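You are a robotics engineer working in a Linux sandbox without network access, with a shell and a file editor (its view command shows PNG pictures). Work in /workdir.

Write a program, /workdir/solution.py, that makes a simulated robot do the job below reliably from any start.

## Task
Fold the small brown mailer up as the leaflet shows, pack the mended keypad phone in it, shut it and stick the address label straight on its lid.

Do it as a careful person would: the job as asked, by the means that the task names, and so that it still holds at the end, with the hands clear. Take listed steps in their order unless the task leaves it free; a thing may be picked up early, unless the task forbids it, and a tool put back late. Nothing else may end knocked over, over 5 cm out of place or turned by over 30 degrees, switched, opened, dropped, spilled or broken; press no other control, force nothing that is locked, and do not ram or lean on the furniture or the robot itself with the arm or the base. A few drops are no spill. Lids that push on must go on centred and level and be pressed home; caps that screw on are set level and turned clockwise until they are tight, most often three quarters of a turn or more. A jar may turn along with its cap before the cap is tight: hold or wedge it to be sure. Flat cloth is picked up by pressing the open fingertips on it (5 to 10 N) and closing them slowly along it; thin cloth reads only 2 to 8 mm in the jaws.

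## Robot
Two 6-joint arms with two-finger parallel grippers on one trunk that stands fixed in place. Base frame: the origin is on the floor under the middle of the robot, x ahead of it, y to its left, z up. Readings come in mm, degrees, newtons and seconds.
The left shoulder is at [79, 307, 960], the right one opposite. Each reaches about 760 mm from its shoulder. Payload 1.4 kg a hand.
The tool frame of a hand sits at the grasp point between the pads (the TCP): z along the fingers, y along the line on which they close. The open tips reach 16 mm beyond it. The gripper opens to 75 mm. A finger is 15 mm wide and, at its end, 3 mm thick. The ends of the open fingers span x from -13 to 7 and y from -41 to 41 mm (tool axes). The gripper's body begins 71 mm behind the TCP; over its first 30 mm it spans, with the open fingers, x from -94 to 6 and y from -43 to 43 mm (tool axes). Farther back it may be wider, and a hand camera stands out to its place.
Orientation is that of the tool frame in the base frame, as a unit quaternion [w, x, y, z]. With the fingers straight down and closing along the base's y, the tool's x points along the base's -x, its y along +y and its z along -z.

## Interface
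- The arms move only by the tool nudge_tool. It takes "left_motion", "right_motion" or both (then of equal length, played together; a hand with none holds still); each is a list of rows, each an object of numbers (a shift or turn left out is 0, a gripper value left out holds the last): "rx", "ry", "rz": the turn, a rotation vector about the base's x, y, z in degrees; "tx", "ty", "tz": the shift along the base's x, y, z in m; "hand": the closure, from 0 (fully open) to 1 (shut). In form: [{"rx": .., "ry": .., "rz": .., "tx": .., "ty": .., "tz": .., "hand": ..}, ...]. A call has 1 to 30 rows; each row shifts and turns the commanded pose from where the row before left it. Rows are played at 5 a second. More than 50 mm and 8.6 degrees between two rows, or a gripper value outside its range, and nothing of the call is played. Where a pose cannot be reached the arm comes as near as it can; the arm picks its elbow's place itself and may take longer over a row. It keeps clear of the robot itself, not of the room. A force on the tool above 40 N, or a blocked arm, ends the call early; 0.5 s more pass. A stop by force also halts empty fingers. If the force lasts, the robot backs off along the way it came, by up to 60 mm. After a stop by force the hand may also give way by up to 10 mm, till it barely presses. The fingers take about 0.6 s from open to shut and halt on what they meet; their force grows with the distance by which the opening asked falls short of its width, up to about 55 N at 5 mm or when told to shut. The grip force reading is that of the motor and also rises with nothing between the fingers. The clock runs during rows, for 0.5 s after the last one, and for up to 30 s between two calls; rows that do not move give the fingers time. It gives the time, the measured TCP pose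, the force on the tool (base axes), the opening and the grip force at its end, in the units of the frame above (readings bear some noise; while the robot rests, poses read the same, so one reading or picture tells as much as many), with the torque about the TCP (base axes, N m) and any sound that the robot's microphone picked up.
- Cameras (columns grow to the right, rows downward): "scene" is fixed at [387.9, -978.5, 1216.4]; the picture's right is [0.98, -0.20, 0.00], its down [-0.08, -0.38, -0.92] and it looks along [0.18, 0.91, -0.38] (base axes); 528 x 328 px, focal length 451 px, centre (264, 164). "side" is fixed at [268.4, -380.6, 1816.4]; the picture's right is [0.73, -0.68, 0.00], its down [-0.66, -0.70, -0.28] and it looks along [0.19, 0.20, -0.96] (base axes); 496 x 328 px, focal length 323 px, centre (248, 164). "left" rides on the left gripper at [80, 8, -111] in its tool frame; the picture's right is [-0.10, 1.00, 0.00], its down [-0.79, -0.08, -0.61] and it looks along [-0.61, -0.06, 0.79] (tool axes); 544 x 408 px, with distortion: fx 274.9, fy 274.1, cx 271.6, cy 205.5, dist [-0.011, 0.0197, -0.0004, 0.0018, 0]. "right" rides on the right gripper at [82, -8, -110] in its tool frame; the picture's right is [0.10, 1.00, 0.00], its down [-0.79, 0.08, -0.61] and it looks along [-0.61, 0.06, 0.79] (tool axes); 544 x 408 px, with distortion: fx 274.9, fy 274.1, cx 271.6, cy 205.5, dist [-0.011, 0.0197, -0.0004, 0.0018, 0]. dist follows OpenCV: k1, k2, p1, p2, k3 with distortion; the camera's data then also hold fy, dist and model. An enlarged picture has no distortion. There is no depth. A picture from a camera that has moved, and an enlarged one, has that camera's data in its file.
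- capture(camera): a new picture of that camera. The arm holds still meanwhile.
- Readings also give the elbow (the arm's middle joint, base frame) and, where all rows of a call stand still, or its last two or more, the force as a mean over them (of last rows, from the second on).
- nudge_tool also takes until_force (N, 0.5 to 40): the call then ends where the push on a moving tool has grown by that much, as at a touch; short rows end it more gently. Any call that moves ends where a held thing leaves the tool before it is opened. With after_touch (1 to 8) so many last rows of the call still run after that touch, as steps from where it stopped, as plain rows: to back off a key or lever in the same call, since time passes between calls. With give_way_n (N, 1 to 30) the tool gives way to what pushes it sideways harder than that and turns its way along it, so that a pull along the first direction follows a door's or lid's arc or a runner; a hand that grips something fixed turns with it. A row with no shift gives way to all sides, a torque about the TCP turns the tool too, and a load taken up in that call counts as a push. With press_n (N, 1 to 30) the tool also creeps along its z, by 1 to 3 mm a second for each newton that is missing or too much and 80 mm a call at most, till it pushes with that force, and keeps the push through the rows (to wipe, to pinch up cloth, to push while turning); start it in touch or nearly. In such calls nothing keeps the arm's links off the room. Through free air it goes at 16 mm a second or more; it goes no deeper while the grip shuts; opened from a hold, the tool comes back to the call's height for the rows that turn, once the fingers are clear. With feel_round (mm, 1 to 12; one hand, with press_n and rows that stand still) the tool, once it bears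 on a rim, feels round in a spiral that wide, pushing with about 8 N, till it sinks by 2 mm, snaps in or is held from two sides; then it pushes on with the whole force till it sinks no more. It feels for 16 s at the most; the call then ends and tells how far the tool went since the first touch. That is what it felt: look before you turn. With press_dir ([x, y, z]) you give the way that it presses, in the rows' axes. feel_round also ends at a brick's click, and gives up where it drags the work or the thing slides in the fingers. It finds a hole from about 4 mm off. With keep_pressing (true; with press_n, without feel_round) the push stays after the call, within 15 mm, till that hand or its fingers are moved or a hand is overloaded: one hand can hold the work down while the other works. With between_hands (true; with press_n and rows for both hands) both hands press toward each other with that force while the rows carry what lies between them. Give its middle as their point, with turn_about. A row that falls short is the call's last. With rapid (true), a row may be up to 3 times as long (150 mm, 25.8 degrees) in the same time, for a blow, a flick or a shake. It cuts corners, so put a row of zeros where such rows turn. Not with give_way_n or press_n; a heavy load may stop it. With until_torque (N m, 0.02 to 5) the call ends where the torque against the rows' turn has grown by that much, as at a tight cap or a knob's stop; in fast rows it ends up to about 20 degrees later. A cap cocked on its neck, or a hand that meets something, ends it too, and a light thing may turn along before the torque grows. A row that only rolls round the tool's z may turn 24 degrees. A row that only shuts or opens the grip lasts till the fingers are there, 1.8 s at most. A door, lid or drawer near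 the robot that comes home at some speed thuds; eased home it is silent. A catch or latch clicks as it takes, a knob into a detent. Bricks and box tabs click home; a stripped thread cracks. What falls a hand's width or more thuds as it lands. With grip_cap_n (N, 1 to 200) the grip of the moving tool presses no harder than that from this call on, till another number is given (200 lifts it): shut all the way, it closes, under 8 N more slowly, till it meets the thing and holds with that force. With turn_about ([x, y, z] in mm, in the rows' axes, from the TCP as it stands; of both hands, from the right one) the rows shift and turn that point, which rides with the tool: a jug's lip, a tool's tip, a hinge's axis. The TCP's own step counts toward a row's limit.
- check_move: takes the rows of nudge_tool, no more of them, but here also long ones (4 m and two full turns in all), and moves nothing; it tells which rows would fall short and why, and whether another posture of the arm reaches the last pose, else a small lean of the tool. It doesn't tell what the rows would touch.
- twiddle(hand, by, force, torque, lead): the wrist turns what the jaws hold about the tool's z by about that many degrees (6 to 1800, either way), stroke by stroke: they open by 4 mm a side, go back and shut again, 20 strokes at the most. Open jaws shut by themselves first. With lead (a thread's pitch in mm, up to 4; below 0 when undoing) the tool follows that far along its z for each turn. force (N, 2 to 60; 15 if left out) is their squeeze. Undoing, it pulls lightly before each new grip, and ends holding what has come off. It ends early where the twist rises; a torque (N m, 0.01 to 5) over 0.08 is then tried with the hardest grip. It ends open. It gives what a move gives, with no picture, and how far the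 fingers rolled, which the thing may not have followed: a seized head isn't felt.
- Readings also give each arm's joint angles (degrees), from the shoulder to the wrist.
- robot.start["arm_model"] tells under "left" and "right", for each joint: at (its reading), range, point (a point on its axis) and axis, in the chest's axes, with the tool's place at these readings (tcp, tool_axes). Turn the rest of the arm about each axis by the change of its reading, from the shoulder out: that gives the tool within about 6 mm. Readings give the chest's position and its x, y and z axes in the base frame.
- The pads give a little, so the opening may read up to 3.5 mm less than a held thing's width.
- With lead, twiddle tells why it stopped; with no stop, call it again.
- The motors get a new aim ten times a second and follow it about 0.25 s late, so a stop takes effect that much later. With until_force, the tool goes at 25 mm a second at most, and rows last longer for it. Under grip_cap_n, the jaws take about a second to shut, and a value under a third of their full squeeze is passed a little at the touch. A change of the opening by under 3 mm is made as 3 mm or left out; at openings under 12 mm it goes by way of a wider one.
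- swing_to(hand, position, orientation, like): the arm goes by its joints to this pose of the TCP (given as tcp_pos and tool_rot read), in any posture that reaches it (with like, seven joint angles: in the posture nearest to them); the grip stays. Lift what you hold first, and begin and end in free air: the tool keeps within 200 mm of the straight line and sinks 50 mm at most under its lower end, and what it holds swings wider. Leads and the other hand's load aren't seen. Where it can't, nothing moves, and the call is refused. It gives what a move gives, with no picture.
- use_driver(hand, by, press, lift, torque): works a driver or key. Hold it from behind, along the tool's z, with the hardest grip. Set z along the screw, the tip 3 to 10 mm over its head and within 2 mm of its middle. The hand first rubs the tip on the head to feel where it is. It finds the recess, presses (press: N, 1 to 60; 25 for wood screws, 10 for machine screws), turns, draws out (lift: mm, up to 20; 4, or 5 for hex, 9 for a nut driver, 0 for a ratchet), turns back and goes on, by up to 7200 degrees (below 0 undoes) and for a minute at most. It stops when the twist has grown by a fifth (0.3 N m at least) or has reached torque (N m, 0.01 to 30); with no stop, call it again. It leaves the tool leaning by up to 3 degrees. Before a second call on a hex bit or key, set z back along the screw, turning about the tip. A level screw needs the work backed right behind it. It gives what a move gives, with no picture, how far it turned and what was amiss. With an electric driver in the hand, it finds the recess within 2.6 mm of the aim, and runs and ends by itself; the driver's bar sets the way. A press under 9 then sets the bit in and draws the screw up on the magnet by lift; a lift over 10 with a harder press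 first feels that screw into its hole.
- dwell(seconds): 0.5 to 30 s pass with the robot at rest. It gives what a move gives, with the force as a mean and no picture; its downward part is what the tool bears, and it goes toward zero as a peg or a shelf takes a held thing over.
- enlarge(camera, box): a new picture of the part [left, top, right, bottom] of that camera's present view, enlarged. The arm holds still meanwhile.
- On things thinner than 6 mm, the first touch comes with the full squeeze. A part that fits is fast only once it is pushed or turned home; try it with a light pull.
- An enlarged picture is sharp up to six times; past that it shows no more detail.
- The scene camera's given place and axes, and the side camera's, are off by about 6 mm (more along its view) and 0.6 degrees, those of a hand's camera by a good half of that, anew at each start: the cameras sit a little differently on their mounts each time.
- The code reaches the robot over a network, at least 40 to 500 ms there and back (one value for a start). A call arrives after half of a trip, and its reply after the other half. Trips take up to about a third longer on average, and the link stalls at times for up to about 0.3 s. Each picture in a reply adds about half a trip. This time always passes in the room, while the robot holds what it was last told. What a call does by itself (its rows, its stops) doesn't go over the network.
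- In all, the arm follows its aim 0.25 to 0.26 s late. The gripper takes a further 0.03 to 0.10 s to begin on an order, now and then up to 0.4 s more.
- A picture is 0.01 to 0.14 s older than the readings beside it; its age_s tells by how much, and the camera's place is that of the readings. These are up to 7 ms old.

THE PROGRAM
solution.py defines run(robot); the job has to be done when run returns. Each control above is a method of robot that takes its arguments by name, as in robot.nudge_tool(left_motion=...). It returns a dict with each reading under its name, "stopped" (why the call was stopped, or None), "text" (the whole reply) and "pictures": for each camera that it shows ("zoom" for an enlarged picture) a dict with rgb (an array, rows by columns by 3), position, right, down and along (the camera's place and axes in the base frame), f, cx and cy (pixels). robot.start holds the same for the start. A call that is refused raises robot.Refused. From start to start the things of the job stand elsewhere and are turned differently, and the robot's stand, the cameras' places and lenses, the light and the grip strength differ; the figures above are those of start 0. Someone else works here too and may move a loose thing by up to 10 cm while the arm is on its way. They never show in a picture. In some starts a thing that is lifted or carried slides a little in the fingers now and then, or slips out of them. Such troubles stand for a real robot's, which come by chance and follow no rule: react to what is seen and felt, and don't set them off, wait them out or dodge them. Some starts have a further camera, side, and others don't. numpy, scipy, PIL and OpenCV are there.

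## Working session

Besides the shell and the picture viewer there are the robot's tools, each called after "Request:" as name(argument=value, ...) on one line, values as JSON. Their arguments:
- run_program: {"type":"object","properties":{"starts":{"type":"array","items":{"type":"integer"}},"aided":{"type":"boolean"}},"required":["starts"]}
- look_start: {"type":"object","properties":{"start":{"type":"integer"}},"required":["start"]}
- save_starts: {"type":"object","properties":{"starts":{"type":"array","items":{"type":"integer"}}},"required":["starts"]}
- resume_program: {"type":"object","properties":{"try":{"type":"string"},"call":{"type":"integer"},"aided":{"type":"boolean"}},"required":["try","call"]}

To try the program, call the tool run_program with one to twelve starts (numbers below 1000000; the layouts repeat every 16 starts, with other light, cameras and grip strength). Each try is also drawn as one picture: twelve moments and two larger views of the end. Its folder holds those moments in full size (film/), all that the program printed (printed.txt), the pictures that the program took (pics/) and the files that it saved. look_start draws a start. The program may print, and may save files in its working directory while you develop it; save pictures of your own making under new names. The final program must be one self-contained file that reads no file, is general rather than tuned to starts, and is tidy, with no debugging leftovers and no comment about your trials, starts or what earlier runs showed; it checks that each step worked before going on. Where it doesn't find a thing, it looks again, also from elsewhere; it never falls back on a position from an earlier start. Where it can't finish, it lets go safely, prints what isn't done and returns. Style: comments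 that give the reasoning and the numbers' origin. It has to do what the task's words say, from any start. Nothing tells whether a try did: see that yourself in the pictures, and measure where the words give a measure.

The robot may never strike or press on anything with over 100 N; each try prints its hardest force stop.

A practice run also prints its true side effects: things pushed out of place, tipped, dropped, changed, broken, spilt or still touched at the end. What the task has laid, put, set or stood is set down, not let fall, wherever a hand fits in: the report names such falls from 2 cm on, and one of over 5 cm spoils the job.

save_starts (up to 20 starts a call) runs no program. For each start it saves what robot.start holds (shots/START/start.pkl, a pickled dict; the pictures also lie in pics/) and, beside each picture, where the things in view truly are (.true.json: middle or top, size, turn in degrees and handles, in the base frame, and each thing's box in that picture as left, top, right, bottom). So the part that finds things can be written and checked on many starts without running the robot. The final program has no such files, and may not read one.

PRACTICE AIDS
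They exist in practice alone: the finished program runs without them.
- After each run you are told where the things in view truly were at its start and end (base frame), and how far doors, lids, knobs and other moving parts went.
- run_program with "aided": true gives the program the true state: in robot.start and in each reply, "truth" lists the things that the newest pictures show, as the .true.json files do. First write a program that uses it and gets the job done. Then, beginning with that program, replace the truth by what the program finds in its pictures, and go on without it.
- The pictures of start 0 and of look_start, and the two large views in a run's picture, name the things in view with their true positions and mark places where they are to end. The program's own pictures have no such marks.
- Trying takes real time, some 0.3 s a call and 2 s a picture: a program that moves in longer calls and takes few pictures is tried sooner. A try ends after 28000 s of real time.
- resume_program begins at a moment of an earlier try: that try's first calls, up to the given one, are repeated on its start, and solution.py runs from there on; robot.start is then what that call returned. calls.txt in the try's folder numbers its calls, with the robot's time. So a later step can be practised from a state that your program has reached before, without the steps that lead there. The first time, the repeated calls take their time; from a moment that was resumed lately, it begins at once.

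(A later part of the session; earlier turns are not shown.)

```bash
cd /workdir; cat src/75_pushing.py src/88_stations.py
```

```text
# ---------------------------------------------------------------------------------------------------- pushing card
# How a hand meets the card, in the mailer's frame: the tool's pose, the way it pushes, the creases that have
# changed, the opening, and the point of the tool that touches.
Touch = namedtuple("Touch", "pose push creases opening point", defaults=(0.0, TIP))
Hold = namedtuple("Hold", "arm pose opening force point", defaults=(16, TIP))  # 16 N bear the side load of any fold


class Plan:
    """A hand's way through one fold.

    key(u, x) gives the Touch at the stage u. The numbers x set the hand's posture and are chosen for room. The ways
    in and out are rows of stage, stand-off against the push and a further shift; `wide` is the opening on them.
    """

    def __init__(self, room, arm, key, entry, stages, leave, like, span, touch, other=(), wide=None, before=None):
        self.arm, self.key, self.wide = arm, key, wide
        self.entry, self.leave = (self.dense(rows) for rows in (entry, leave))
        rows = self.entry + [(u,) for u in stages] + self.leave
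        touches = [self.on_way(row, np.array(like, float)) for row in rows]
        openings, self.states = [t.opening for t in touches], [room.state(**t.creases) for t in touches]
        if before:
            self.states[:len(self.entry)] = [room.state(**before)] * len(self.entry)
        path, self.x = room.best(arm, lambda x: np.stack([self.on_way(row, x).pose for row in rows], 1), like, span,
                                 openings, self.states, touch, other)
        self.space = swept(arm, room.M @ path, openings)

    @staticmethod
    def dense(rows):
        rows = [np.pad(np.array(row, float), (0, 5 - len(row))) for row in rows]
        return [r for a, b in zip(rows, rows[1:]) for r in np.linspace(a, b, int(np.abs(b - a).max() / 25) + 2)[:-1]] + rows[-1:]

    def on_way(self, row, x=None):
        touch = self.key(row[0], self.x if x is None else x)
        if len(row) == 1:
            return touch
        return touch._replace(pose=shift(touch.pose, row[2:] - touch.push * row[1]), opening=self.wide or touch.opening)

    def at(self, u):
        return self.key(u, self.x)


class Pusher(Surveyor):
    """Contact moves. The arms are too soft to go where they are told against card, so the load is fed forward."""

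    def work(self, arm, path, opening=None, force=(0, 0, 0), point=TIP, **options):
        """A move with poses and forces in the mailer's frame."""
        forces, points = np.broadcast_arrays(np.atleast_2d(force), np.atleast_2d(point))
        loads = [load(self.M[:3, :3] @ f, p) for f, p in zip(forces, points)]
        self.go(arm, list(self.M @ np.asarray(path)), opening, loads, **options)

    def through(self, arm, touches, step=12, **options):
        self.via(arm, [self.M @ t.pose for t in touches], step, opening=[t.opening for t in touches], **options)

    def exact(self, arm, point=TIP, tolerance=2):
        """Makes up for the joints that friction has stopped short."""
        for _ in range(2):
            if np.linalg.norm(apply(arm.goal, point) - apply(arm.pose(), point)) > tolerance:
                short = arm.goal_q - SLACK * arm.heading - arm.q
                arm.offset += 0.9 * short * (short * arm.heading > 0)
                self.stay(arm, 1, rest=0)

    def approach(self, plan, cap=20):
        first = plan.on_way(plan.entry[0])
        self.travel(plan.arm, self.M @ first.pose, first.opening, cap=cap, rest=0)

    def enter(self, plan, **options):
        self.through(plan.arm, [plan.on_way(row) for row in plan.entry[1:]], **{"free": True, **options})

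    def leave(self, plan, *stages):
        """Lets the card spring back through these stages, and draws the hand out."""
        self.through(plan.arm, [plan.at(u) for u in stages] + [plan.on_way(row) for row in plan.leave], rest=0)

    def plan_hold(self, arm, like, span, other, states=None, opening=40):
        """A place for the fingertips on the card that lies on the bench: X to the hand's side, Y, and its hand_tilt.

        Apart, the two fingertips also keep the mailer from turning.
        """
        def make(x):
            return place(hand_tilt(arm.side, *x[:, 2:].T), vector(x[:, 0] * arm.side, x[:, 1], 0))[:, None]

        return Hold(arm, self.best(arm, make, like, span, opening, states, other=other)[0][0], opening)

    def hold(self, hold, high=0):
        """Presses the mailer on the bench."""
        arm, T, opening, force, point = hold._replace(pose=self.M @ hold.pose)
        self.travel(arm, shift(T, EZ * (52 + high) - T[:3, 2] * 12), opening, cap=20, rest=0)
        self.via(arm, [shift(T, EZ * (10 + high))], step=15, rest=0, free=True)
        for share in (1, 0.8, 0.6):  # friction in the joints can pass for the 40 N that stop the robot
            path = line(arm.goal, shift(T, EZ), 5)
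            ramp = np.clip(np.arange(len(path) + 3) + 2 - len(path), 0, 4) / 4
            try:
                return self.go(arm, path + path[-1:] * 3, force=[load(-EZ * force * share * f, point) for f in ramp], rest=0)
            except Stopped:
                continue
        raise Failed(f"the {arm.name} hand cannot hold the mailer down")

    def unhold(self, arm):
        self.via(arm, [shift(arm.goal, EZ * 10), shift(arm.goal, EZ * 50 - arm.goal[:3, 2] * 15)], step=15, rest=0)

    def follow(self, plan, first, last, stride, slope, force=0.5, most=18, tolerance=2.5, push=None):
        """Folds from stage to stage, and sets the push by how far the finger lags. slope: N per degree to expect."""
        arm, stages = plan.arm, np.linspace(first - stride, last + stride, 80)
        track = np.array([apply(t.pose, t.point) for t in map(plan.at, stages)])
        u, reached, stalls = first, first, 0
        seen = []  #DEV
        while stalls < 5:
            before, was = u, force
            if u - reached < 0.7 * stride:
                u = min(last, u + stride)
                force = min(most, force + slope * (u - before))
            stalls, rows = 0 if u > before else stalls + 1, max(3, int((u - before) / 9) + 2)
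            touches = [plan.at(v) for v in np.linspace(before, u, rows)[1:]]
            ways = np.array([t.push if push is None else push for t in touches])
            self.work(arm, [t.pose for t in touches], [t.opening for t in touches],
                      ways * np.linspace(was, force, rows)[1:, None], [t.point for t in touches], rest=0)
            touch, way = touches[-1], ways[-1]
            tip = self.tip(arm, touch.point)
            reached, lag = stages[np.linalg.norm(track - tip, axis=1).argmin()], (apply(touch.pose, touch.point) - tip) @ way
            seen.append("%.3g>%.3g(%.1fN e%.0f p%.0f)" % (u, reached, force, lag, np.linalg.norm(apply(touch.pose, touch.point) - tip - lag * way)))  #DEV
            if u == last and lag < tolerance:
                break
            way = self.M[:3, :3] @ way
            stiffness = min(1 / (way @ arm.compliance(touch.point) @ way), 0.6)
            force = float(np.clip(force + np.clip(lag, -8, 8) * (stiffness + 0.08), 0, most))
        dev_log("  follow", *seen, verbose=True)  #DEV
        dev_peek(self, "followed")  #DEV
        return force

    def guide(self, plan, stages, force, most, tolerance, across):
        """Keeps a finger on its track in the upright plane that holds the axis `across`, whatever the card does."""
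        arm, R, plane, force = plan.arm, self.M[:3, :3], across + EZ, np.array(force, float)
        seen = []  #DEV
        for before, u in zip(stages, stages[1:]):
            for start in (before, u, u):
                touches = [plan.at(v) for v in ((start + u) / 2, u)]
                point = touches[-1].point
                self.work(arm, [t.pose for t in touches], [t.opening for t in touches], force, point, rest=0)
                error = (apply(touches[-1].pose, point) - self.tip(arm, point)) * plane
                seen.append("%.1f:F%.0f,%.0f e%.0f,%.0f w%.0f" % (u, force @ across, force[2], error @ across, error[2], arm.width - touches[-1].opening))  #DEV
                more = np.linalg.solve(R.T @ arm.compliance(point) @ R + 0.5 * np.eye(3), error)
                force = force + 0.55 * unit(more) * min(np.linalg.norm(more), 2.5)
                force = unit(force) * min(np.linalg.norm(force), most)
                if np.linalg.norm(error) < (1 if u == stages[-1] else 2) * tolerance:
                    break
        dev_log("  guide", " | ".join(seen), verbose=True)  #DEV
        dev_peek(self, "guided")  #DEV
        return force


# ---------------------------------------------------------------------------------------------------- making room
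SLIDE_N, SLIDE_MU = 6, 0.4
HOME = np.array([410, 10, -88])  # x, y and yaw of the mailer that suit both arms in nearly all steps
RIMS = {name: edge_samples(panel.outline.points, 25)[0] for name, panel in PANELS.items()}
WORK_AREA = Outline(mirrored([(150, -115), (250, -65), (250, 170), (110, 260)]))  # where the hands come low


class Stager(Labeller):
    """Moves the mailer to where the next step has room, and the phone out of the way."""

    def leeway(self, places, ignore=()):
        """The mm that the mailer has to spare at places (x, y, yaw): to other things, and before it tips off the bench."""
        points = np.vstack([apply(F, RIMS[name]) for name, F in frames(self.angles).items()])
        points = spread_out(points, places, TABLE + CARD)
        gaps = [block_gap(points, block).min(-1) + 12 * (name == "trunk") for name, block in self.all_but(*ignore).items()]
        return np.min(gaps + [places[..., 0] - self.near - 60, self.left - 90 - places[..., 1]], 0)

    def way(self, goal, ignore=()):
        """The best of many ways to slide the mailer to a place, each through two others; and its leeway."""
        rng, start, middle = np.random.default_rng(0), xy_yaw(self.M), np.array([0, 45, 0])

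        def moved(places, sign):  # the blank needs least room when it turns about its middle
            return places + sign * (turned("ZX", places[..., 2], 0) @ middle)

        turn = wrap(goal[2] - start[2])
        ends = [moved(np.array([start, (*goal[:2], start[2] + t)]), 1) for t in (turn, turn - 360 * np.sign(turn))[:1 + (abs(turn) > 100)]]
        keys = np.repeat([np.linspace(*pair, 4) for pair in ends], 150, 0)
        keys[:, 1:3] += rng.normal(0, (45, 60, abs(turn) / 5), (len(keys), 2, 3)) * (np.arange(len(keys)) % 150 / 100)[:, None, None]
        t = np.linspace(0, 1, 7)[1:, None]
        ways = moved((keys[:, :-1, None] * (1 - t) + keys[:, 1:, None] * t).reshape(len(keys), -1, 3), -1)
        allowance = max(0, 15 - self.leeway(start, ignore)) * np.linspace(1, -1, ways.shape[1]).clip(0)  # to get out of a tight spot
        leeway = (self.leeway(ways, ignore) + allowance).min(1)
        lengths = np.linalg.norm(np.diff(keys, axis=1) * (1, 1, 2), axis=-1).sum(1)
        k = np.argmax(np.minimum(leeway, 20) - lengths / 40)
        return np.vstack([start, ways[k]]), leeway[k]

    def slide(self, way):
        """Moves the mailer along the first part of a way, as far as the hands can turn with it."""
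        way = way[:max(2, np.sum(np.maximum.accumulate(np.abs(way[:, 2] - way[0, 2])) < 80))]
        places = np.array([self.M] + [T for a, b in zip(way, way[1:]) for T in line(level(*a), level(*b), 10, 4)])
        sampled = np.linspace(0, len(places) - 1, 4).astype(int)
        (self.shove if self.angles["front"] > 65 and not self.shut() else self.drag)(places, sampled, [self.angles] + [{}] * 3)
        self.M = places[-1]

    def drag(self, places, sampled, states):
        """Drags the mailer under the fingertips of both hands. It only turns along if they are far apart."""
        grid = ground_grid((0, 70), (180, 160), 0, 20).reshape(-1, 3)
        spots = np.vstack([grid[PANELS[name].outline.distance(grid) < -12] for name, F in frames(self.angles).items() if F[2, 2] > cos(5)])
        if self.shut():
            spots = lifted(rectangle(144, 30), LID_TOP)
        tips, middle = (np.stack([apply(T, points) for T in places], -2) for points in (spots, (0, 35, 0)))
        tips = tips[((tips[..., 0] > self.near + 20) & (tips[..., 1] < self.left - 20)).all(1)]  # over the bench
        paths, ways = {}, {}
        for side, arm in self.arms.items():
            grips = place(AHEAD @ hand_tilt(side, 28, 60), tips)
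            spare = self.spare(arm, grips[:, sampled], 0, states)
            outward = (side * (middle - tips)[..., 1]).min(1)
            k = np.argmax(np.minimum(outward, 130) + 8 * np.minimum(spare, 3))
            dev_log("  foothold", apply(inv(self.M), tips[k, 0]), round(spare[k]), round(outward[k]))  #DEV
            if spare[k] < -12:
                raise Failed(f"no room for the {arm.name} hand to slide the mailer")
            paths[arm], ways[arm] = grips[k], unit(np.diff(tips[k], axis=0))
        for arm, path in paths.items():
            self.hold(Hold(arm, inv(self.M) @ path[0], 0, SLIDE_N))
        self.together({arm: (list(path[1:]), 0, SLIDE_N * (SLIDE_MU * ways[arm] - EZ)) for arm, path in paths.items()})
        dev_log("  slid", xy_yaw(places[-1]), "tip lag", *[apply(arm.goal, TIP) - apply(arm.pose(), TIP) for arm in paths], verbose=True)  #DEV
        self.together({arm: ([arm.pose()] * 2, 0, [-SLIDE_N / 2 * EZ, 0 * EZ]) for arm in paths}, rest=0)
        for arm in paths:
            self.unhold(arm)

    def shove(self, places, sampled, states):
        """Takes the mailer by its upright front wall, beside the thumb notch, with the hand that has more room."""
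        front, plans = min(self.angles["front"], 90), []
        for side, arm in self.arms.items():
            def make(x):
                grip = place(turned("XYZ", 90 - front, side * x[:, 0], side * 90) @ UPRIGHT, self.spot("front", side * 38, -80, -CARD / 2, {}))
                return inv(self.M) @ places[sampled] @ grip[:, None]

            self.cramp = side * places[:, 1, 3].mean() / 50
            try:
                grip = self.best(arm, make, [12], [22], 30, states, ["front"])[0][0]
                plans.append((self.cramp, side, grip))
            except Failed:
                continue
        if not plans:
            raise Failed("neither hand can slide the mailer")
        _, side, grip = min(plans)
        arm, grips = self.arms[side], places @ grip
        self.travel(arm, shift(grips[0], 50 * EZ), 30, cap=20, rest=0)
        self.via(arm, [grips[0]], step=12, free=True)
        self.stay(arm, 7, 0, rest=0)
        self.go(arm, list(grips[1:]), rest=2)
        self.stay(arm, 3, 30, rest=0)
        self.via(arm, [shift(grips[-1], 50 * EZ)], step=12, rest=0)

    def rate(self, step, **changes):
        """The room that a step would lack if things were otherwise, such as M, the mailer's place."""
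        now = {name: getattr(self, name) for name in changes}
        vars(self).update(changes, cramp=0)
        try:
            next(step())
            return self.cramp
        except Failed:
            return np.inf
        finally:
            vars(self).update(now)

    def station(self, step):
        """A place where the step has clearly more room than it has here, or None."""
        def awkward(p, ignore=()):  # near HOME the steps have margins that the model of the hands does not show
            x, y, yaw = p - HOME
            astray = np.linalg.norm([x, y / 2.5, wrap(yaw - y / 10) * 2.5])  # off the middle, it turns to face the robot
            if astray > 130:
                return np.inf
            cramp = self.rate(step, M=level(*p), blocks=self.all_but(*ignore))
            return cramp + max(0, astray - 18) / 3 + max(0, 8 - self.leeway(p, ignore))

        here = xy_yaw(self.M)
        cramp = awkward(here)
        if cramp <= 4:
            return None
        places = HOME + np.stack(np.meshgrid(range(-140, 81, 20), range(-120, 181, 30), range(-24, 25, 12)), -1).reshape(-1, 3)
        cost = np.linalg.norm((places - HOME) * (1, 0.4, 2.5), axis=1)
        places[:, 2] += (places[:, 1] - HOME[1]) // 10
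        cost += 8 * np.maximum(0, 25 - self.leeway(places, ["phone"]))
        best, tried = (cramp - 4, None), []
        for p in places[np.argsort(cost)]:
            if best[0] <= 2 or len(tried) == 14:
                break
            if all(np.linalg.norm((p - q) * (1, 0.7, 2)) > 38 for q in tried):
                tried.append(p)
                best = min(best, (awkward(p, ["phone"]), p), key=lambda pair: pair[0])
        dev_log("  station", here, np.round(cramp), "->", best, len(tried))  #DEV
        return best[1]

    def phone_place(self, way):
        """Where to put the phone: clear of the mailer's way and of the hands' work, and handy to pack. None if it is."""
        def rim(places):
            return spread_out(edge_samples(rectangle(*PHONE[:2]), 16)[0], places, TABLE + 8)

        def clear(places):
            shapes = [(WORK_AREA, way[-1], 10)] + [(BLANK_SHAPE, p, -10) for p in way]
            return np.min([shape.distance(apply(inv(level(*p)), rim(places))) + more for shape, p, more in shapes], (0, 2))

        def unhandy(phone):
            return self.rate(self.pack, M=level(*way[-1]), phone=phone)

        here = xy_yaw(self.phone)
        now = clear(here[None])[0] - 50 * (unhandy(self.phone) > 12)
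        if now >= 3:
            return None
        grid = np.meshgrid(range(0, 360, 30), np.arange(self.near + 35, 640, 15), np.arange(-50, self.left - 30, 15), indexing="ij")
        places = np.stack([*grid[1:], grid[0]], -1).reshape(-1, 3)
        # The open fingers need 20 mm beside the phone, and the gripper's body 50 beside anything tall.
        gaps = [block_gap(rim(places), block).min(1) - 40 for block in self.all_but("phone").values()]
        gaps += [rim(places)[..., 0].min(1) - self.near + 5, self.left - rim(places)[..., 1].max(1) + 5, clear(places)]
        grips = place(turned("ZX", places[:, 2], 0) @ hand_turn(-1, (5, 0, 90)), lifted(places[:, :2], TABLE))
        score = np.minimum(np.min(gaps + [3 * (posture(self.arms[-1], grips)[0] - 3)], 0), 20)
        order = [k for k in np.argsort(np.linalg.norm(places - here, axis=1) / 60 - score) if score[k] > now + 8]
        tried = []
        for p in places[order]:
            if len(tried) < 20 and all(np.linalg.norm((p - q) * (1, 1, 2)) > 55 for q in tried):
                tried.append(p)
                spot = level(*p, TABLE)
                if self.rate(lambda: self.carry_phone(spot)) < 6 and unhandy(spot) < 8:
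                    dev_log("  phone clear", round(now), p, round(clear(p[None])[0]), len(tried), verbose=True)  #DEV
                    return spot
        dev_log("  no place for the phone", round(now), len(tried))  #DEV
        return None
```

```bash
cd /workdir; cat src/80_folding.py
```

```text
# ---------------------------------------------------------------------------------------------------- folding up
KEEPS = 0.58  # a crease that is bent and held for some seconds keeps this share of the angle


class Folder(Pusher):
    """The leaflet's steps up to the open box.

    Each step is a generator: up to its `yield` it only plans, so it can be tried out for other places of the mailer.
    It leaves in self.angles what it expects the next look to find.
    """

    def pinch(self, name):
        """Turns up the edge of a flat panel, which no finger gets under.

        One finger stands on the card behind the crease. The other closes on the edge, and lifts it as the hand tilts.
        """
        if name == "front":
            arm, edge, inward, bent = self.arms[1], (35, -102, 0), EY, self.angles[name]
        else:
            arm = self.arms[-1 if name[0] == "L" else 1]
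            edge, inward, bent = (194 * arm.side, 0, 0), -arm.side * EX, self.flap(arm.side)
        E = pose(np.stack([np.cross(inward, EZ), inward, EZ], 1), edge)  # y leads from the edge into the card
        flip, length, tilt = np.sign(E[:3, 0] @ (arm.side, -1, 0)), 48, 29

        def inner(opening):
            return TIP - EY * flip * opening / 2

        def hand(lean, tilt, y, z, opening):
            return E @ place(turned("XY", -tilt, lean) @ axes(-EZ, flip * EX), (0, y, z), inner(opening))

        y = length * (1 - cos(bent)) + OPEN - 4
        lean, = self.best(arm, lambda x: np.stack([hand(x[:, 0], *key, OPEN) for key in (
            (-2.5, y, 0), (tilt, y - 12, 0), (tilt / 2, y - 12, 50))], 1), [0], [30], OPEN, touch=PANELS, pull=8)[1]
        yield
        self.travel(arm, self.M @ hand(lean, -2.5, y, 50, OPEN), OPEN, cap=200, rest=0)
        self.via(arm, [self.M @ hand(lean, -2.5, y, 8, OPEN)], step=12, free=True)
        self.work(arm, [hand(lean, -2.5, y, z, OPEN) for z in (4, 0)], None, -6 * EZ, inner(20))
        self.work(arm, [hand(lean, -2.5, y, 0, OPEN)] * 3, 0, -8 * EZ, inner(27), cap=6)
        dev_log("  closed", arm.width, apply(inv(E), self.tip(arm, inner(arm.width))), verbose=True)  #DEV
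        if arm.width > 45:  # else the finger has missed the edge
            outer = apply(inv(E), self.tip(arm, inner(-arm.width)))[1]
            arc = np.arange(bent, 100)  # where the edge can go
            arc_y, arc_z = outer + length * (cos(bent) - cos(arc)), length * sin(arc) - CARD / 2
            path, openings = [], []
            for share in np.r_[0, np.linspace(0, 1, 8)]:
                # The edge stays where it is on the outer pad, while the inner finger slides 10 mm toward the crease.
                t, y = -2.5 + (tilt + 2.5) * share, outer + arm.width - 10 * share
                k = np.abs((arc_y - y) * sin(t) + arc_z * cos(t) - length * sin(bent) - CARD / 2).argmin()
                openings.append((y - arc_y[k]) * cos(t) + arc_z[k] * sin(t) - 3)
                path.append(hand(lean, t, y, 0, openings[-1] + 3))
            self.work(arm, path, openings, [-22 * EZ] + [4 * inward - 22 * EZ] * 8, [inner(54)] + [inner(68)] * 8, cap=22)
            dev_log("  tilted", arm.width, openings[-1], verbose=True)  #DEV
            dev_peek(self, "pinched")  #DEV
            self.rig.dwell(2)
            self.angles[name] += 10
        else:
            tilt = -2.5
        y = apply(inv(E), self.tip(arm, inner(arm.width)))[1]
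        self.work(arm, [hand(lean, tilt, y, 2, arm.width), hand(lean, tilt, y, 8, OPEN)], [arm.width, OPEN], rest=0)
        self.via(arm, [self.M @ hand(lean, tilt / 2, y, 50, OPEN)], step=20, rest=0)

    def flap(self, side):
        return sum(self.angles[LETTER[side] + name] for name in ("out", "top", "in"))

    def lift_front(self):
        """Slides a finger's pad under the pinched-up front wall like a ramp, and bends it up a first time."""
        arm, bent, top = self.arms[1], self.angles["front"], 85
        tilt = np.interp(bent, (15, 70), (36, 10))
        overlap = min((self.spot("front", 22, -102, 0, {})[2] - 3) / cos(tilt), 12)

        def key(u, x):
            share, creases = np.clip((u - bent) / (100 - bent), 0, 1), {"front": u}
            slant, d, opening = tilt * (1 - share), np.interp(u, (30, 70), (overlap, 12)), np.interp(u, (40, 95), (OPEN, 36))
            p = (self.spot("front", 22, -102, 0, creases) - d * vector(0, -sin(slant), cos(slant)) if u < 90 - slant
                 else self.spot("front", 22, d - 102, 0, creases))
            point, turn = TIP + EY * opening / 2, hand_turn(1, x[..., :3] * (1 - share) + x[..., 3:] * share)
            return Touch(place(turn, p, point), vector(0, sin(u), cos(u)), creases, opening, point)

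        gap = 0.6 * overlap + 8
        plan = Plan(self, arm, key, [(bent, 0, 0, -gap, 35), (bent, 0, 0, -gap, 0)], np.linspace(bent, top, 6),
                    [(40, 0, 0, -12), (40, 0, 0, -12, 40)], [20, tilt, 90, 40, 5, 90], [10, 0, 0, 10, 5, 0], ["front"])
        hold = self.plan_hold(self.arms[-1], [12, 20, 24, 80, 0], [25, 15, 18, 60, 0], plan.space, plan.states)
        yield
        self.approach(plan, cap=200)
        self.hold(hold)
        self.enter(plan, step=8)
        self.via(arm, [self.M @ shift(plan.at(bent).pose, 2 * EY)], step=4)
        self.follow(plan, bent, top, 14, 0.05)
        self.leave(plan, 70, 55)
        self.unhold(hold.arm)
        self.angles["front"] = 41

    def sweeping(self, arm, name, x, y, first, last, off=3, way=1):
        """The key of a sweep: the shut fingertips push a panel round at (x, y), or back if `way` is -1.

        The hand turns from one hand_turn to another between the angles first and last.
        """
        def key(u, numbers):
            creases, share = {name: way * u}, np.clip((u - first) / (last - first), 0, 1)
            if name in ("front", "back") and u > 135:  # its ears then bear on the side flaps
                creases.update({letter + name[0] + "ear": 3 * (135 - u) for letter in "LR"})
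            turn = hand_turn(arm.side, numbers[..., :3] * (1 - share) + numbers[..., 3:] * share)
            p = self.spot(name, x, y, off if way > 0 else -CARD - off, creases)
            return Touch(place(turn, p), way * frames(self.state(**creases))[name][:3, 2], creases)

        return key

    def plan_back(self, entry, stages, leave, before=None):
        """The left fingers reach in behind the lid from the side, just above the back wall."""
        arm = self.arms[-1]
        return Plan(self, arm, self.sweeping(arm, "back", -68, 109, 36, 110), [(entry, 0, -85), (entry,)], stages, leave,
                    [62, -5, 0, 55, 0, 0], [14, 20, 25, 20, 25, 30], ["back", "lid", "Lbear", "Lwing"], before=before)

    def prop_back(self):
        """Breaks the back crease. Pressing the raised front wall down rocks the mailer, and lets a finger under it."""
        front, holder = self.angles["front"], self.arms[1]
        plan = self.plan_back(36, (36, 50, 70, 85), [(36,), (36, 0, -85)], {"tilt": front - 13, "front": front - 13, "back": -3})
        press = self.plan_hold(holder, [25, -84, 15, 45, 0], [0, 0, 14, 45, 30], plan.space, [{}], 0)
        hold = self.plan_hold(holder, [-26, 16, 32, 68, 0], [20, 6, 15, 40, 0], plan.space, plan.states[5:9], 30)
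        yield
        press = self.M @ press.pose
        high = shift(press, EZ * (30 * np.tan(front * RAD) + 22))
        self.approach(plan)
        self.travel(holder, high, 0, cap=20, rest=0)
        self.via(holder, [shift(press, 2 * EZ)], step=6, force=-3 * EZ, rest=0)
        self.via(holder, [shift(press, EZ)], force=-12 * EZ)
        dev_peek(self, "rocked")  #DEV
        self.enter(plan, step=14, force=1.5 * EZ, free=False)
        self.via(holder, [high], step=5)
        dev_peek(self, "propped")  #DEV
        self.angles.update(back=36, front=min(front, 32))
        self.hold(hold._replace(force=20), high=15)
        dev_peek(self, "held")  #DEV
        self.follow(plan, 36, 70, 17, 0, 3, tolerance=6)
        self.leave(plan, 55)
        self.unhold(holder)
        self.angles["back"] = 42

    def sweep(self, plan, hold, first, last, stride, slope, most, back):
        self.approach(plan)
        self.hold(hold)
        self.enter(plan)
        self.follow(plan, first, last, stride, slope, most=most, tolerance=3)
        self.rig.dwell(7)
        self.leave(plan, *back)
        self.unhold(hold.arm)

    def raise_back(self):
        """Folds the back wall over as far as the lid leaves room for the holding hand. It springs back to 70 degrees."""
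        bent, top = min(self.angles["back"], 85) - 5, 122
        plan = self.plan_back(bent, np.linspace(bent, top, 7), [(63, 13), (63, 37, -82, 0, 45)])
        hold = self.plan_hold(self.arms[1], [-38, -24, 38, 40, 45], [15, 6, 12, 30, 45], plan.space, plan.states, 0)
        yield
        self.sweep(plan, hold._replace(force=18), bent, top, 16, 0.04, 16, (107, 92, 77))
        self.angles["back"] = KEEPS * top

    def raise_front(self):
        """Folds the front wall over until its ears meet the side flaps."""
        arm, bent, top = self.arms[1], min(self.angles["front"], 85), 141
        plan = Plan(self, arm, self.sweeping(arm, "front", 58, -92, bent, 110), [(bent, 2, 10, -32, 35), (bent, 2, 0, -24, -2), (bent, 2)],
                    np.linspace(bent, top, 8), [(80, 11), (80, 11, 20, -10, 45)], [44, 30, 15, 44, 5, 15],
                    [16, 20, 40, 16, 20, 40], ["front", "Rfear", "Lfear"])
        hold = self.plan_hold(self.arms[-1], [-12, 20, 36, 75, 0], [20, 8, 14, 50, 0], plan.space, plan.states, 36)
        yield
        self.sweep(plan, hold, bent, top, 15, 0.045, 8, (120, 100))
        self.angles["front"] = 82

    def fold_ear(self, side, wall):
        """Sweeps an ear round to nearly flat on its wall; it springs back to square."""
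        arm, name, top = self.arms[side], LETTER[side] + wall[0] + "ear", 144
        bent = min(self.angles[name], 90)
        y, away, like, span = {
            "back": (69, (40 * side, 0, 30), [52, 10, 30, 40, 25, 55], [10, 20, 50, 20, 20, 50]),
            "front": (-69, (0, 0, 45), [45, 22, 85, 40, -3, 20], [8, 8, 20, 15, 8, 25])}[wall]
        plan = Plan(self, arm, self.sweeping(arm, name, 128 * side, y, bent, top, 5), [(bent, 11, *away), (bent, 11)],
                    np.linspace(bent, top, 8), [(80, 9), (80, 9, 15 * side, 0, 42)], like, span, [name])
        hold = self.plan_hold(self.arms[-side], [15, 0, 20, 80, 0], [25, 10, 20, 40, 0], plan.space)
        yield
        self.sweep(plan, hold, bent - 8, top, 38, 0.008, 5, (120, 100))
        self.angles[name] = KEEPS * top

    def lift_side(self, side):
        """Scoops up a side flap's edge, clamps it and lifts it, which bends the outer wall's crease a first time."""
        arm, (outer, top, inner) = self.arms[side], (LETTER[side] + name for name in ("out", "top", "in"))
        bent = self.flap(side)
        d = min((self.spot(inner, 194.3 * side, -6, 0, {})[2] + 1) / cos(38), 14)
        # The outer and the inner wall's crease, the hand's lean, the opening, and how far the pad reaches past the edge.
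        table = [(0, bent, 38, 60, d), (4, (bent + 46) / 2, 38, 55, d), (6, 46, 38, 45, d + 2), (6, 46, 38, 24, 24),
                 (6, 46, 38, CARD, 24), (30, 40, 20, CARD, 24), (55, 32, 3, CARD, 24), (78, 22, -10, CARD, 24)]

        def key(u, x):
            a, b, lean, opening, overlap = between(table, u)
            creases, point = {outer: a, top: 0, inner: b}, TIP - (0, side * opening / 2, overlap)
            p = self.spot(inner, 194.3 * side, -6, 0, creases)
            hinge = self.spot(*((inner, 148 * side) if u < 3 else (outer, 93 * side)), -6, -CARD / 2, creases)
            return Touch(place(turned("YX", side * lean, x[..., 0]) @ UPRIGHT, p, point), unit(np.cross(p - hinge, side * EY)),
                         creases, opening * (opening > CARD), point)

        plan = Plan(self, arm, key, [(0, 0, 22 * side, 0, 35), (0, 0, 16 * side)], range(8), [(5.4, 0, 8 * side, 0, 44)],
                    [5], [20], [outer, top, inner])
        hold = self.plan_floor(self.arms[-side], plan.space)
        yield
        self.approach(plan, cap=200)
        self.hold(hold)
        self.enter(plan, step=10)
        self.through(arm, [plan.at(0)], step=5)
        self.follow(plan, 0, 2, 1, 0.8, most=5, tolerance=3)
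        self.through(arm, [plan.at(3)], step=8, force=self.M[:3, :3] @ plan.at(3).push * 1.5, rest=0)
        self.through(arm, [plan.at(4)], step=3, rest=4, cap=30)
        dev_log("  clamp", arm.width, verbose=True)  #DEV
        self.follow(plan, 4, 7, 0.75, 0.3, 3, most=9, tolerance=3)
        self.rig.dwell(3)
        self.through(arm, [plan.at(6), plan.at(5.4)], step=8, rest=0)
        self.stay(arm, 2, 45, rest=0)
        self.via(arm, [shift(arm.goal, -45 * arm.goal[:3, 2])], step=14, rest=0)
        self.unhold(hold.arm)
        self.angles.update({outer: 42, inner: 30})

    def plan_floor(self, arm, other):
        """A place for both fingertips between the upright walls."""
        return self.plan_hold(arm, [20, -4, 25, 60, 0], [25, 10, 25, 60, 0], other, opening=30)

    def plan_ear_press(self, arm, other):
        """The sloping sides of two open fingers on both ears of a side. Closing, they drag front and back wall upright."""
        ears, point = [LETTER[arm.side] + name for name in ("fear", "bear")], np.array([-26, 0, -8.4])

        def key(u, x):
            creases = {wall: self.angles[wall] + (91 - self.angles[wall]) * u for wall in ("front", "back")}
            p, q = (self.spot(ear, 127 * arm.side, y, -CARD / 2, creases) for ear, y in zip(ears, (-91.4, 91.4)))
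            turn = rot(EX, np.arctan2((q - p)[2], (q - p)[1]) / RAD) @ hand_turn(arm.side, x)
            return Touch(place(turn, (p + q) / 2, point), -EZ, creases, min(np.hypot(*(q - p)[1:]) - 4, OPEN), point)

        return Plan(self, arm, key, [(0, 45), (0, 10)], (0, 0.5, 1), [], [42, 0, -90], [10, 3, 15], ears, other)

    def plan_rail(self, arm, other):
        """A place for both fingertips on the top of a latched side wall."""
        point, walls = np.array([-3, 0, 15.0]), [LETTER[arm.side] + name for name in ("out", "top", "in", "fear", "bear")]

        def make(x):
            return place(hand_turn(arm.side, vector(x[:, 0], 0, -90)), vector(90 * arm.side, x[:, 1], 48.5), point)[:, None]

        return Hold(arm, self.best(arm, make, [38, -12], [8, 8], 56, None, walls + ["front"], other)[0][0], 56, 12, point)

    def roll_side(self, side):
        """Rolls wall top and inner wall over the ears with one finger, while the other backs the outer wall."""
        arm, holder = self.arms[side], self.arms[-side]
        names = [LETTER[side] + name for name in ("out", "top", "in", "fear", "bear")]
        a, b, c = (self.angles[name] for name in names[:3])
        # The three creases, the pushing finger's distance from the inner wall's crease and off its face, the hand's lean,
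        # and where the other finger is along X (up to stage 4, the opening).
        table = np.array([
            (a, b, c, 18, 14, 42, 44), (a, b, c, 18, 2, 42, 44), (78, b + 8, c + 6, 15, 2, 44, 50),
            (95, max(b + 8, 16), max(c + 6, 42), 14, 1, 44, 52), (97, max(b + 8, 42), max(c + 6, 48), 15, 1, 42, 48),
            (90, 55, 55, 17, 1, 45, 98), (88, 66, 70, 17, 0, 46, 96.5), (89, 72, 85, 20, 0, 26, 95.5), (90, 70, 104, 24, 0, 0, 94.5)])

        def contact(row):
            return self.spot(names[2], side * (148 + row[3]), -4, row[4], dict(zip(names, row[:3])))

        table[5:, 6] = [(row[6] - side * contact(row)[0]) / cos(row[5]) for row in table[5:]]

        def key(u, x):
            row, early = between(table, u), np.interp(u, (1, 4), (1, 0))
            turn = turned("YXZ", side * row[5], x[..., 0] * early + x[..., 2] * (1 - early), side * x[..., 1] * early)
            point = TIP + EY * side * row[6] / 2
            return Touch(place(turn @ UPRIGHT, contact(row), point), -EZ, dict(zip(names, row[:3]), front=92, back=92), row[6], point)

        plan = Plan(self, arm, key, [(0, 20, 15 * side), (0,)], range(1, 9), [], [10, 0, 24], [20, 20, 8], names)
        # The first side has nothing to keep front and back wall square, and ears that stand high block its top.
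        hold = self.plan_rail(holder, plan.space) if self.latched(-side) else self.plan_ear_press(holder, plan.space)
        yield
        self.approach(plan)
        if self.latched(-side):
            self.hold(hold)
        else:
            self.approach(hold)
            self.enter(hold, step=10)
            touches = [hold.at(u) for u in (0, 0, 0, 0, 0, 0.2, 0.4, 0.6, 0.8, 1, 1)]  # friction needs the load first
            self.work(holder, [t.pose for t in touches], [t.opening for t in touches],
                      [-min(14, 3 * k) * EZ for k in range(len(touches))], touches[0].point)
            dev_log("  press lag", self.tip(holder, touches[0].point) - apply(touches[-1].pose, touches[0].point), holder.width - touches[-1].opening, verbose=True)  #DEV
        dev_peek(self, "held")  #DEV
        self.enter(plan, step=10)
        self.guide(plan, (0, 1, 1.5, 2, 3, 3.5, 4, 5, 5.5, 6), -0.5 * side * EX, 8, 5, EX)
        self.angles.update(plan.at(6).creases)
        touches = [plan.at(u) for u in np.linspace(6, 8, 9)[1:]]
        self.work(arm, [t.pose for t in touches], [max(t.opening, 14) for t in touches], -4 * EZ)
        dev_peek(self, "upright")  #DEV
        if self.latch(arm):
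            self.angles.update(zip(names, (90, 80, 99, 90, 90)), front=89, back=89)
        else:
            self.angles.update(zip(names, (60, 35, 75)))
        self.unhold(holder)

    def latch(self, arm):
        """Squeezes the double wall, then rolls the hand inward, so that the wall top comes down and the tabs click.

        Tells whether they did.
        """
        (x, y, _), force, tilt = self.tip(arm), 3, 30
        T = place(rot(EX, tilt) @ UPRIGHT, (x, y, 20))  # tipped to the front, which keeps the hand off the lid
        for rows in (4, 1, 1, 1, 1):
            self.work(arm, [T] * rows, 0, -force * EZ, cap=7)
            high = self.tip(arm)[2] - 20
            if high < 4:
                break
            force += min(3, 0.3 * high)
        self.go(arm, [arm.pose()] * 4, 0, -8 * EZ, cap=50)
        dev_log("  squeezed", arm.width, self.tip(arm), verbose=True)  #DEV
        dev_peek(self, "squeezed")  #DEV
        start, depth, axis = arm.pose(), (46.5 - self.tip(arm)[2]) / cos(tilt), self.M[:3, :3] @ EY * -arm.side
        pivot = apply(start, TIP - (0, arm.side * 4.5, depth))  # the top of the 9 mm thick wall, on the outer pad

        def rolled(angle):
            opening = 9 * cos(angle) + (depth + 9 * sin(angle)) * np.tan(angle * RAD)
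            return place(rot(axis, angle) @ start[:3, :3], pivot, TIP - (0, arm.side * opening / 2, depth))

        torque, angle = 600, 0
        for aim in range(6, 27, 4):
            self.go(arm, [rolled((angle + aim) / 2), rolled(aim)], 0, load(-16 * EZ, TIP, axis * torque), cap=45)
            angle = aim
            dev_log("  roll", aim, round(diff(arm.pose(), start)[3:] @ axis / RAD, 1), int(torque), arm.width, self.tip(arm), verbose=True)  #DEV
            if aim > 20: dev_peek(self, "rolled")  #DEV
            clicked = "click" in self.rig.heard
            if clicked:
                break
            torque = np.clip(torque + 150 * (aim - diff(arm.pose(), start)[3:] @ axis / RAD), 600, 2400)
        self.go(arm, [rolled(angle)] * 4, 0, [load(-16 * f * EZ, TIP, axis * torque * f) for f in (0.75, 0.5, 0.25, 0)], cap=8)
        wide, high = (45, 55) if clicked else (OPEN, 95)  # a wall that springs open again must not hang on the fingers
        self.via(arm, [rolled(angle / 2), start], opening=[arm.width + 10, wide], rest=0)
        self.via(arm, [shift(arm.goal, high * EZ)], step=14, rest=0)
        return clicked

    def latched(self, side):
        outer, top, inner = (self.angles[LETTER[side] + name] for name in ("out", "top", "in"))
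        return outer > 82 and top + inner > 165
```

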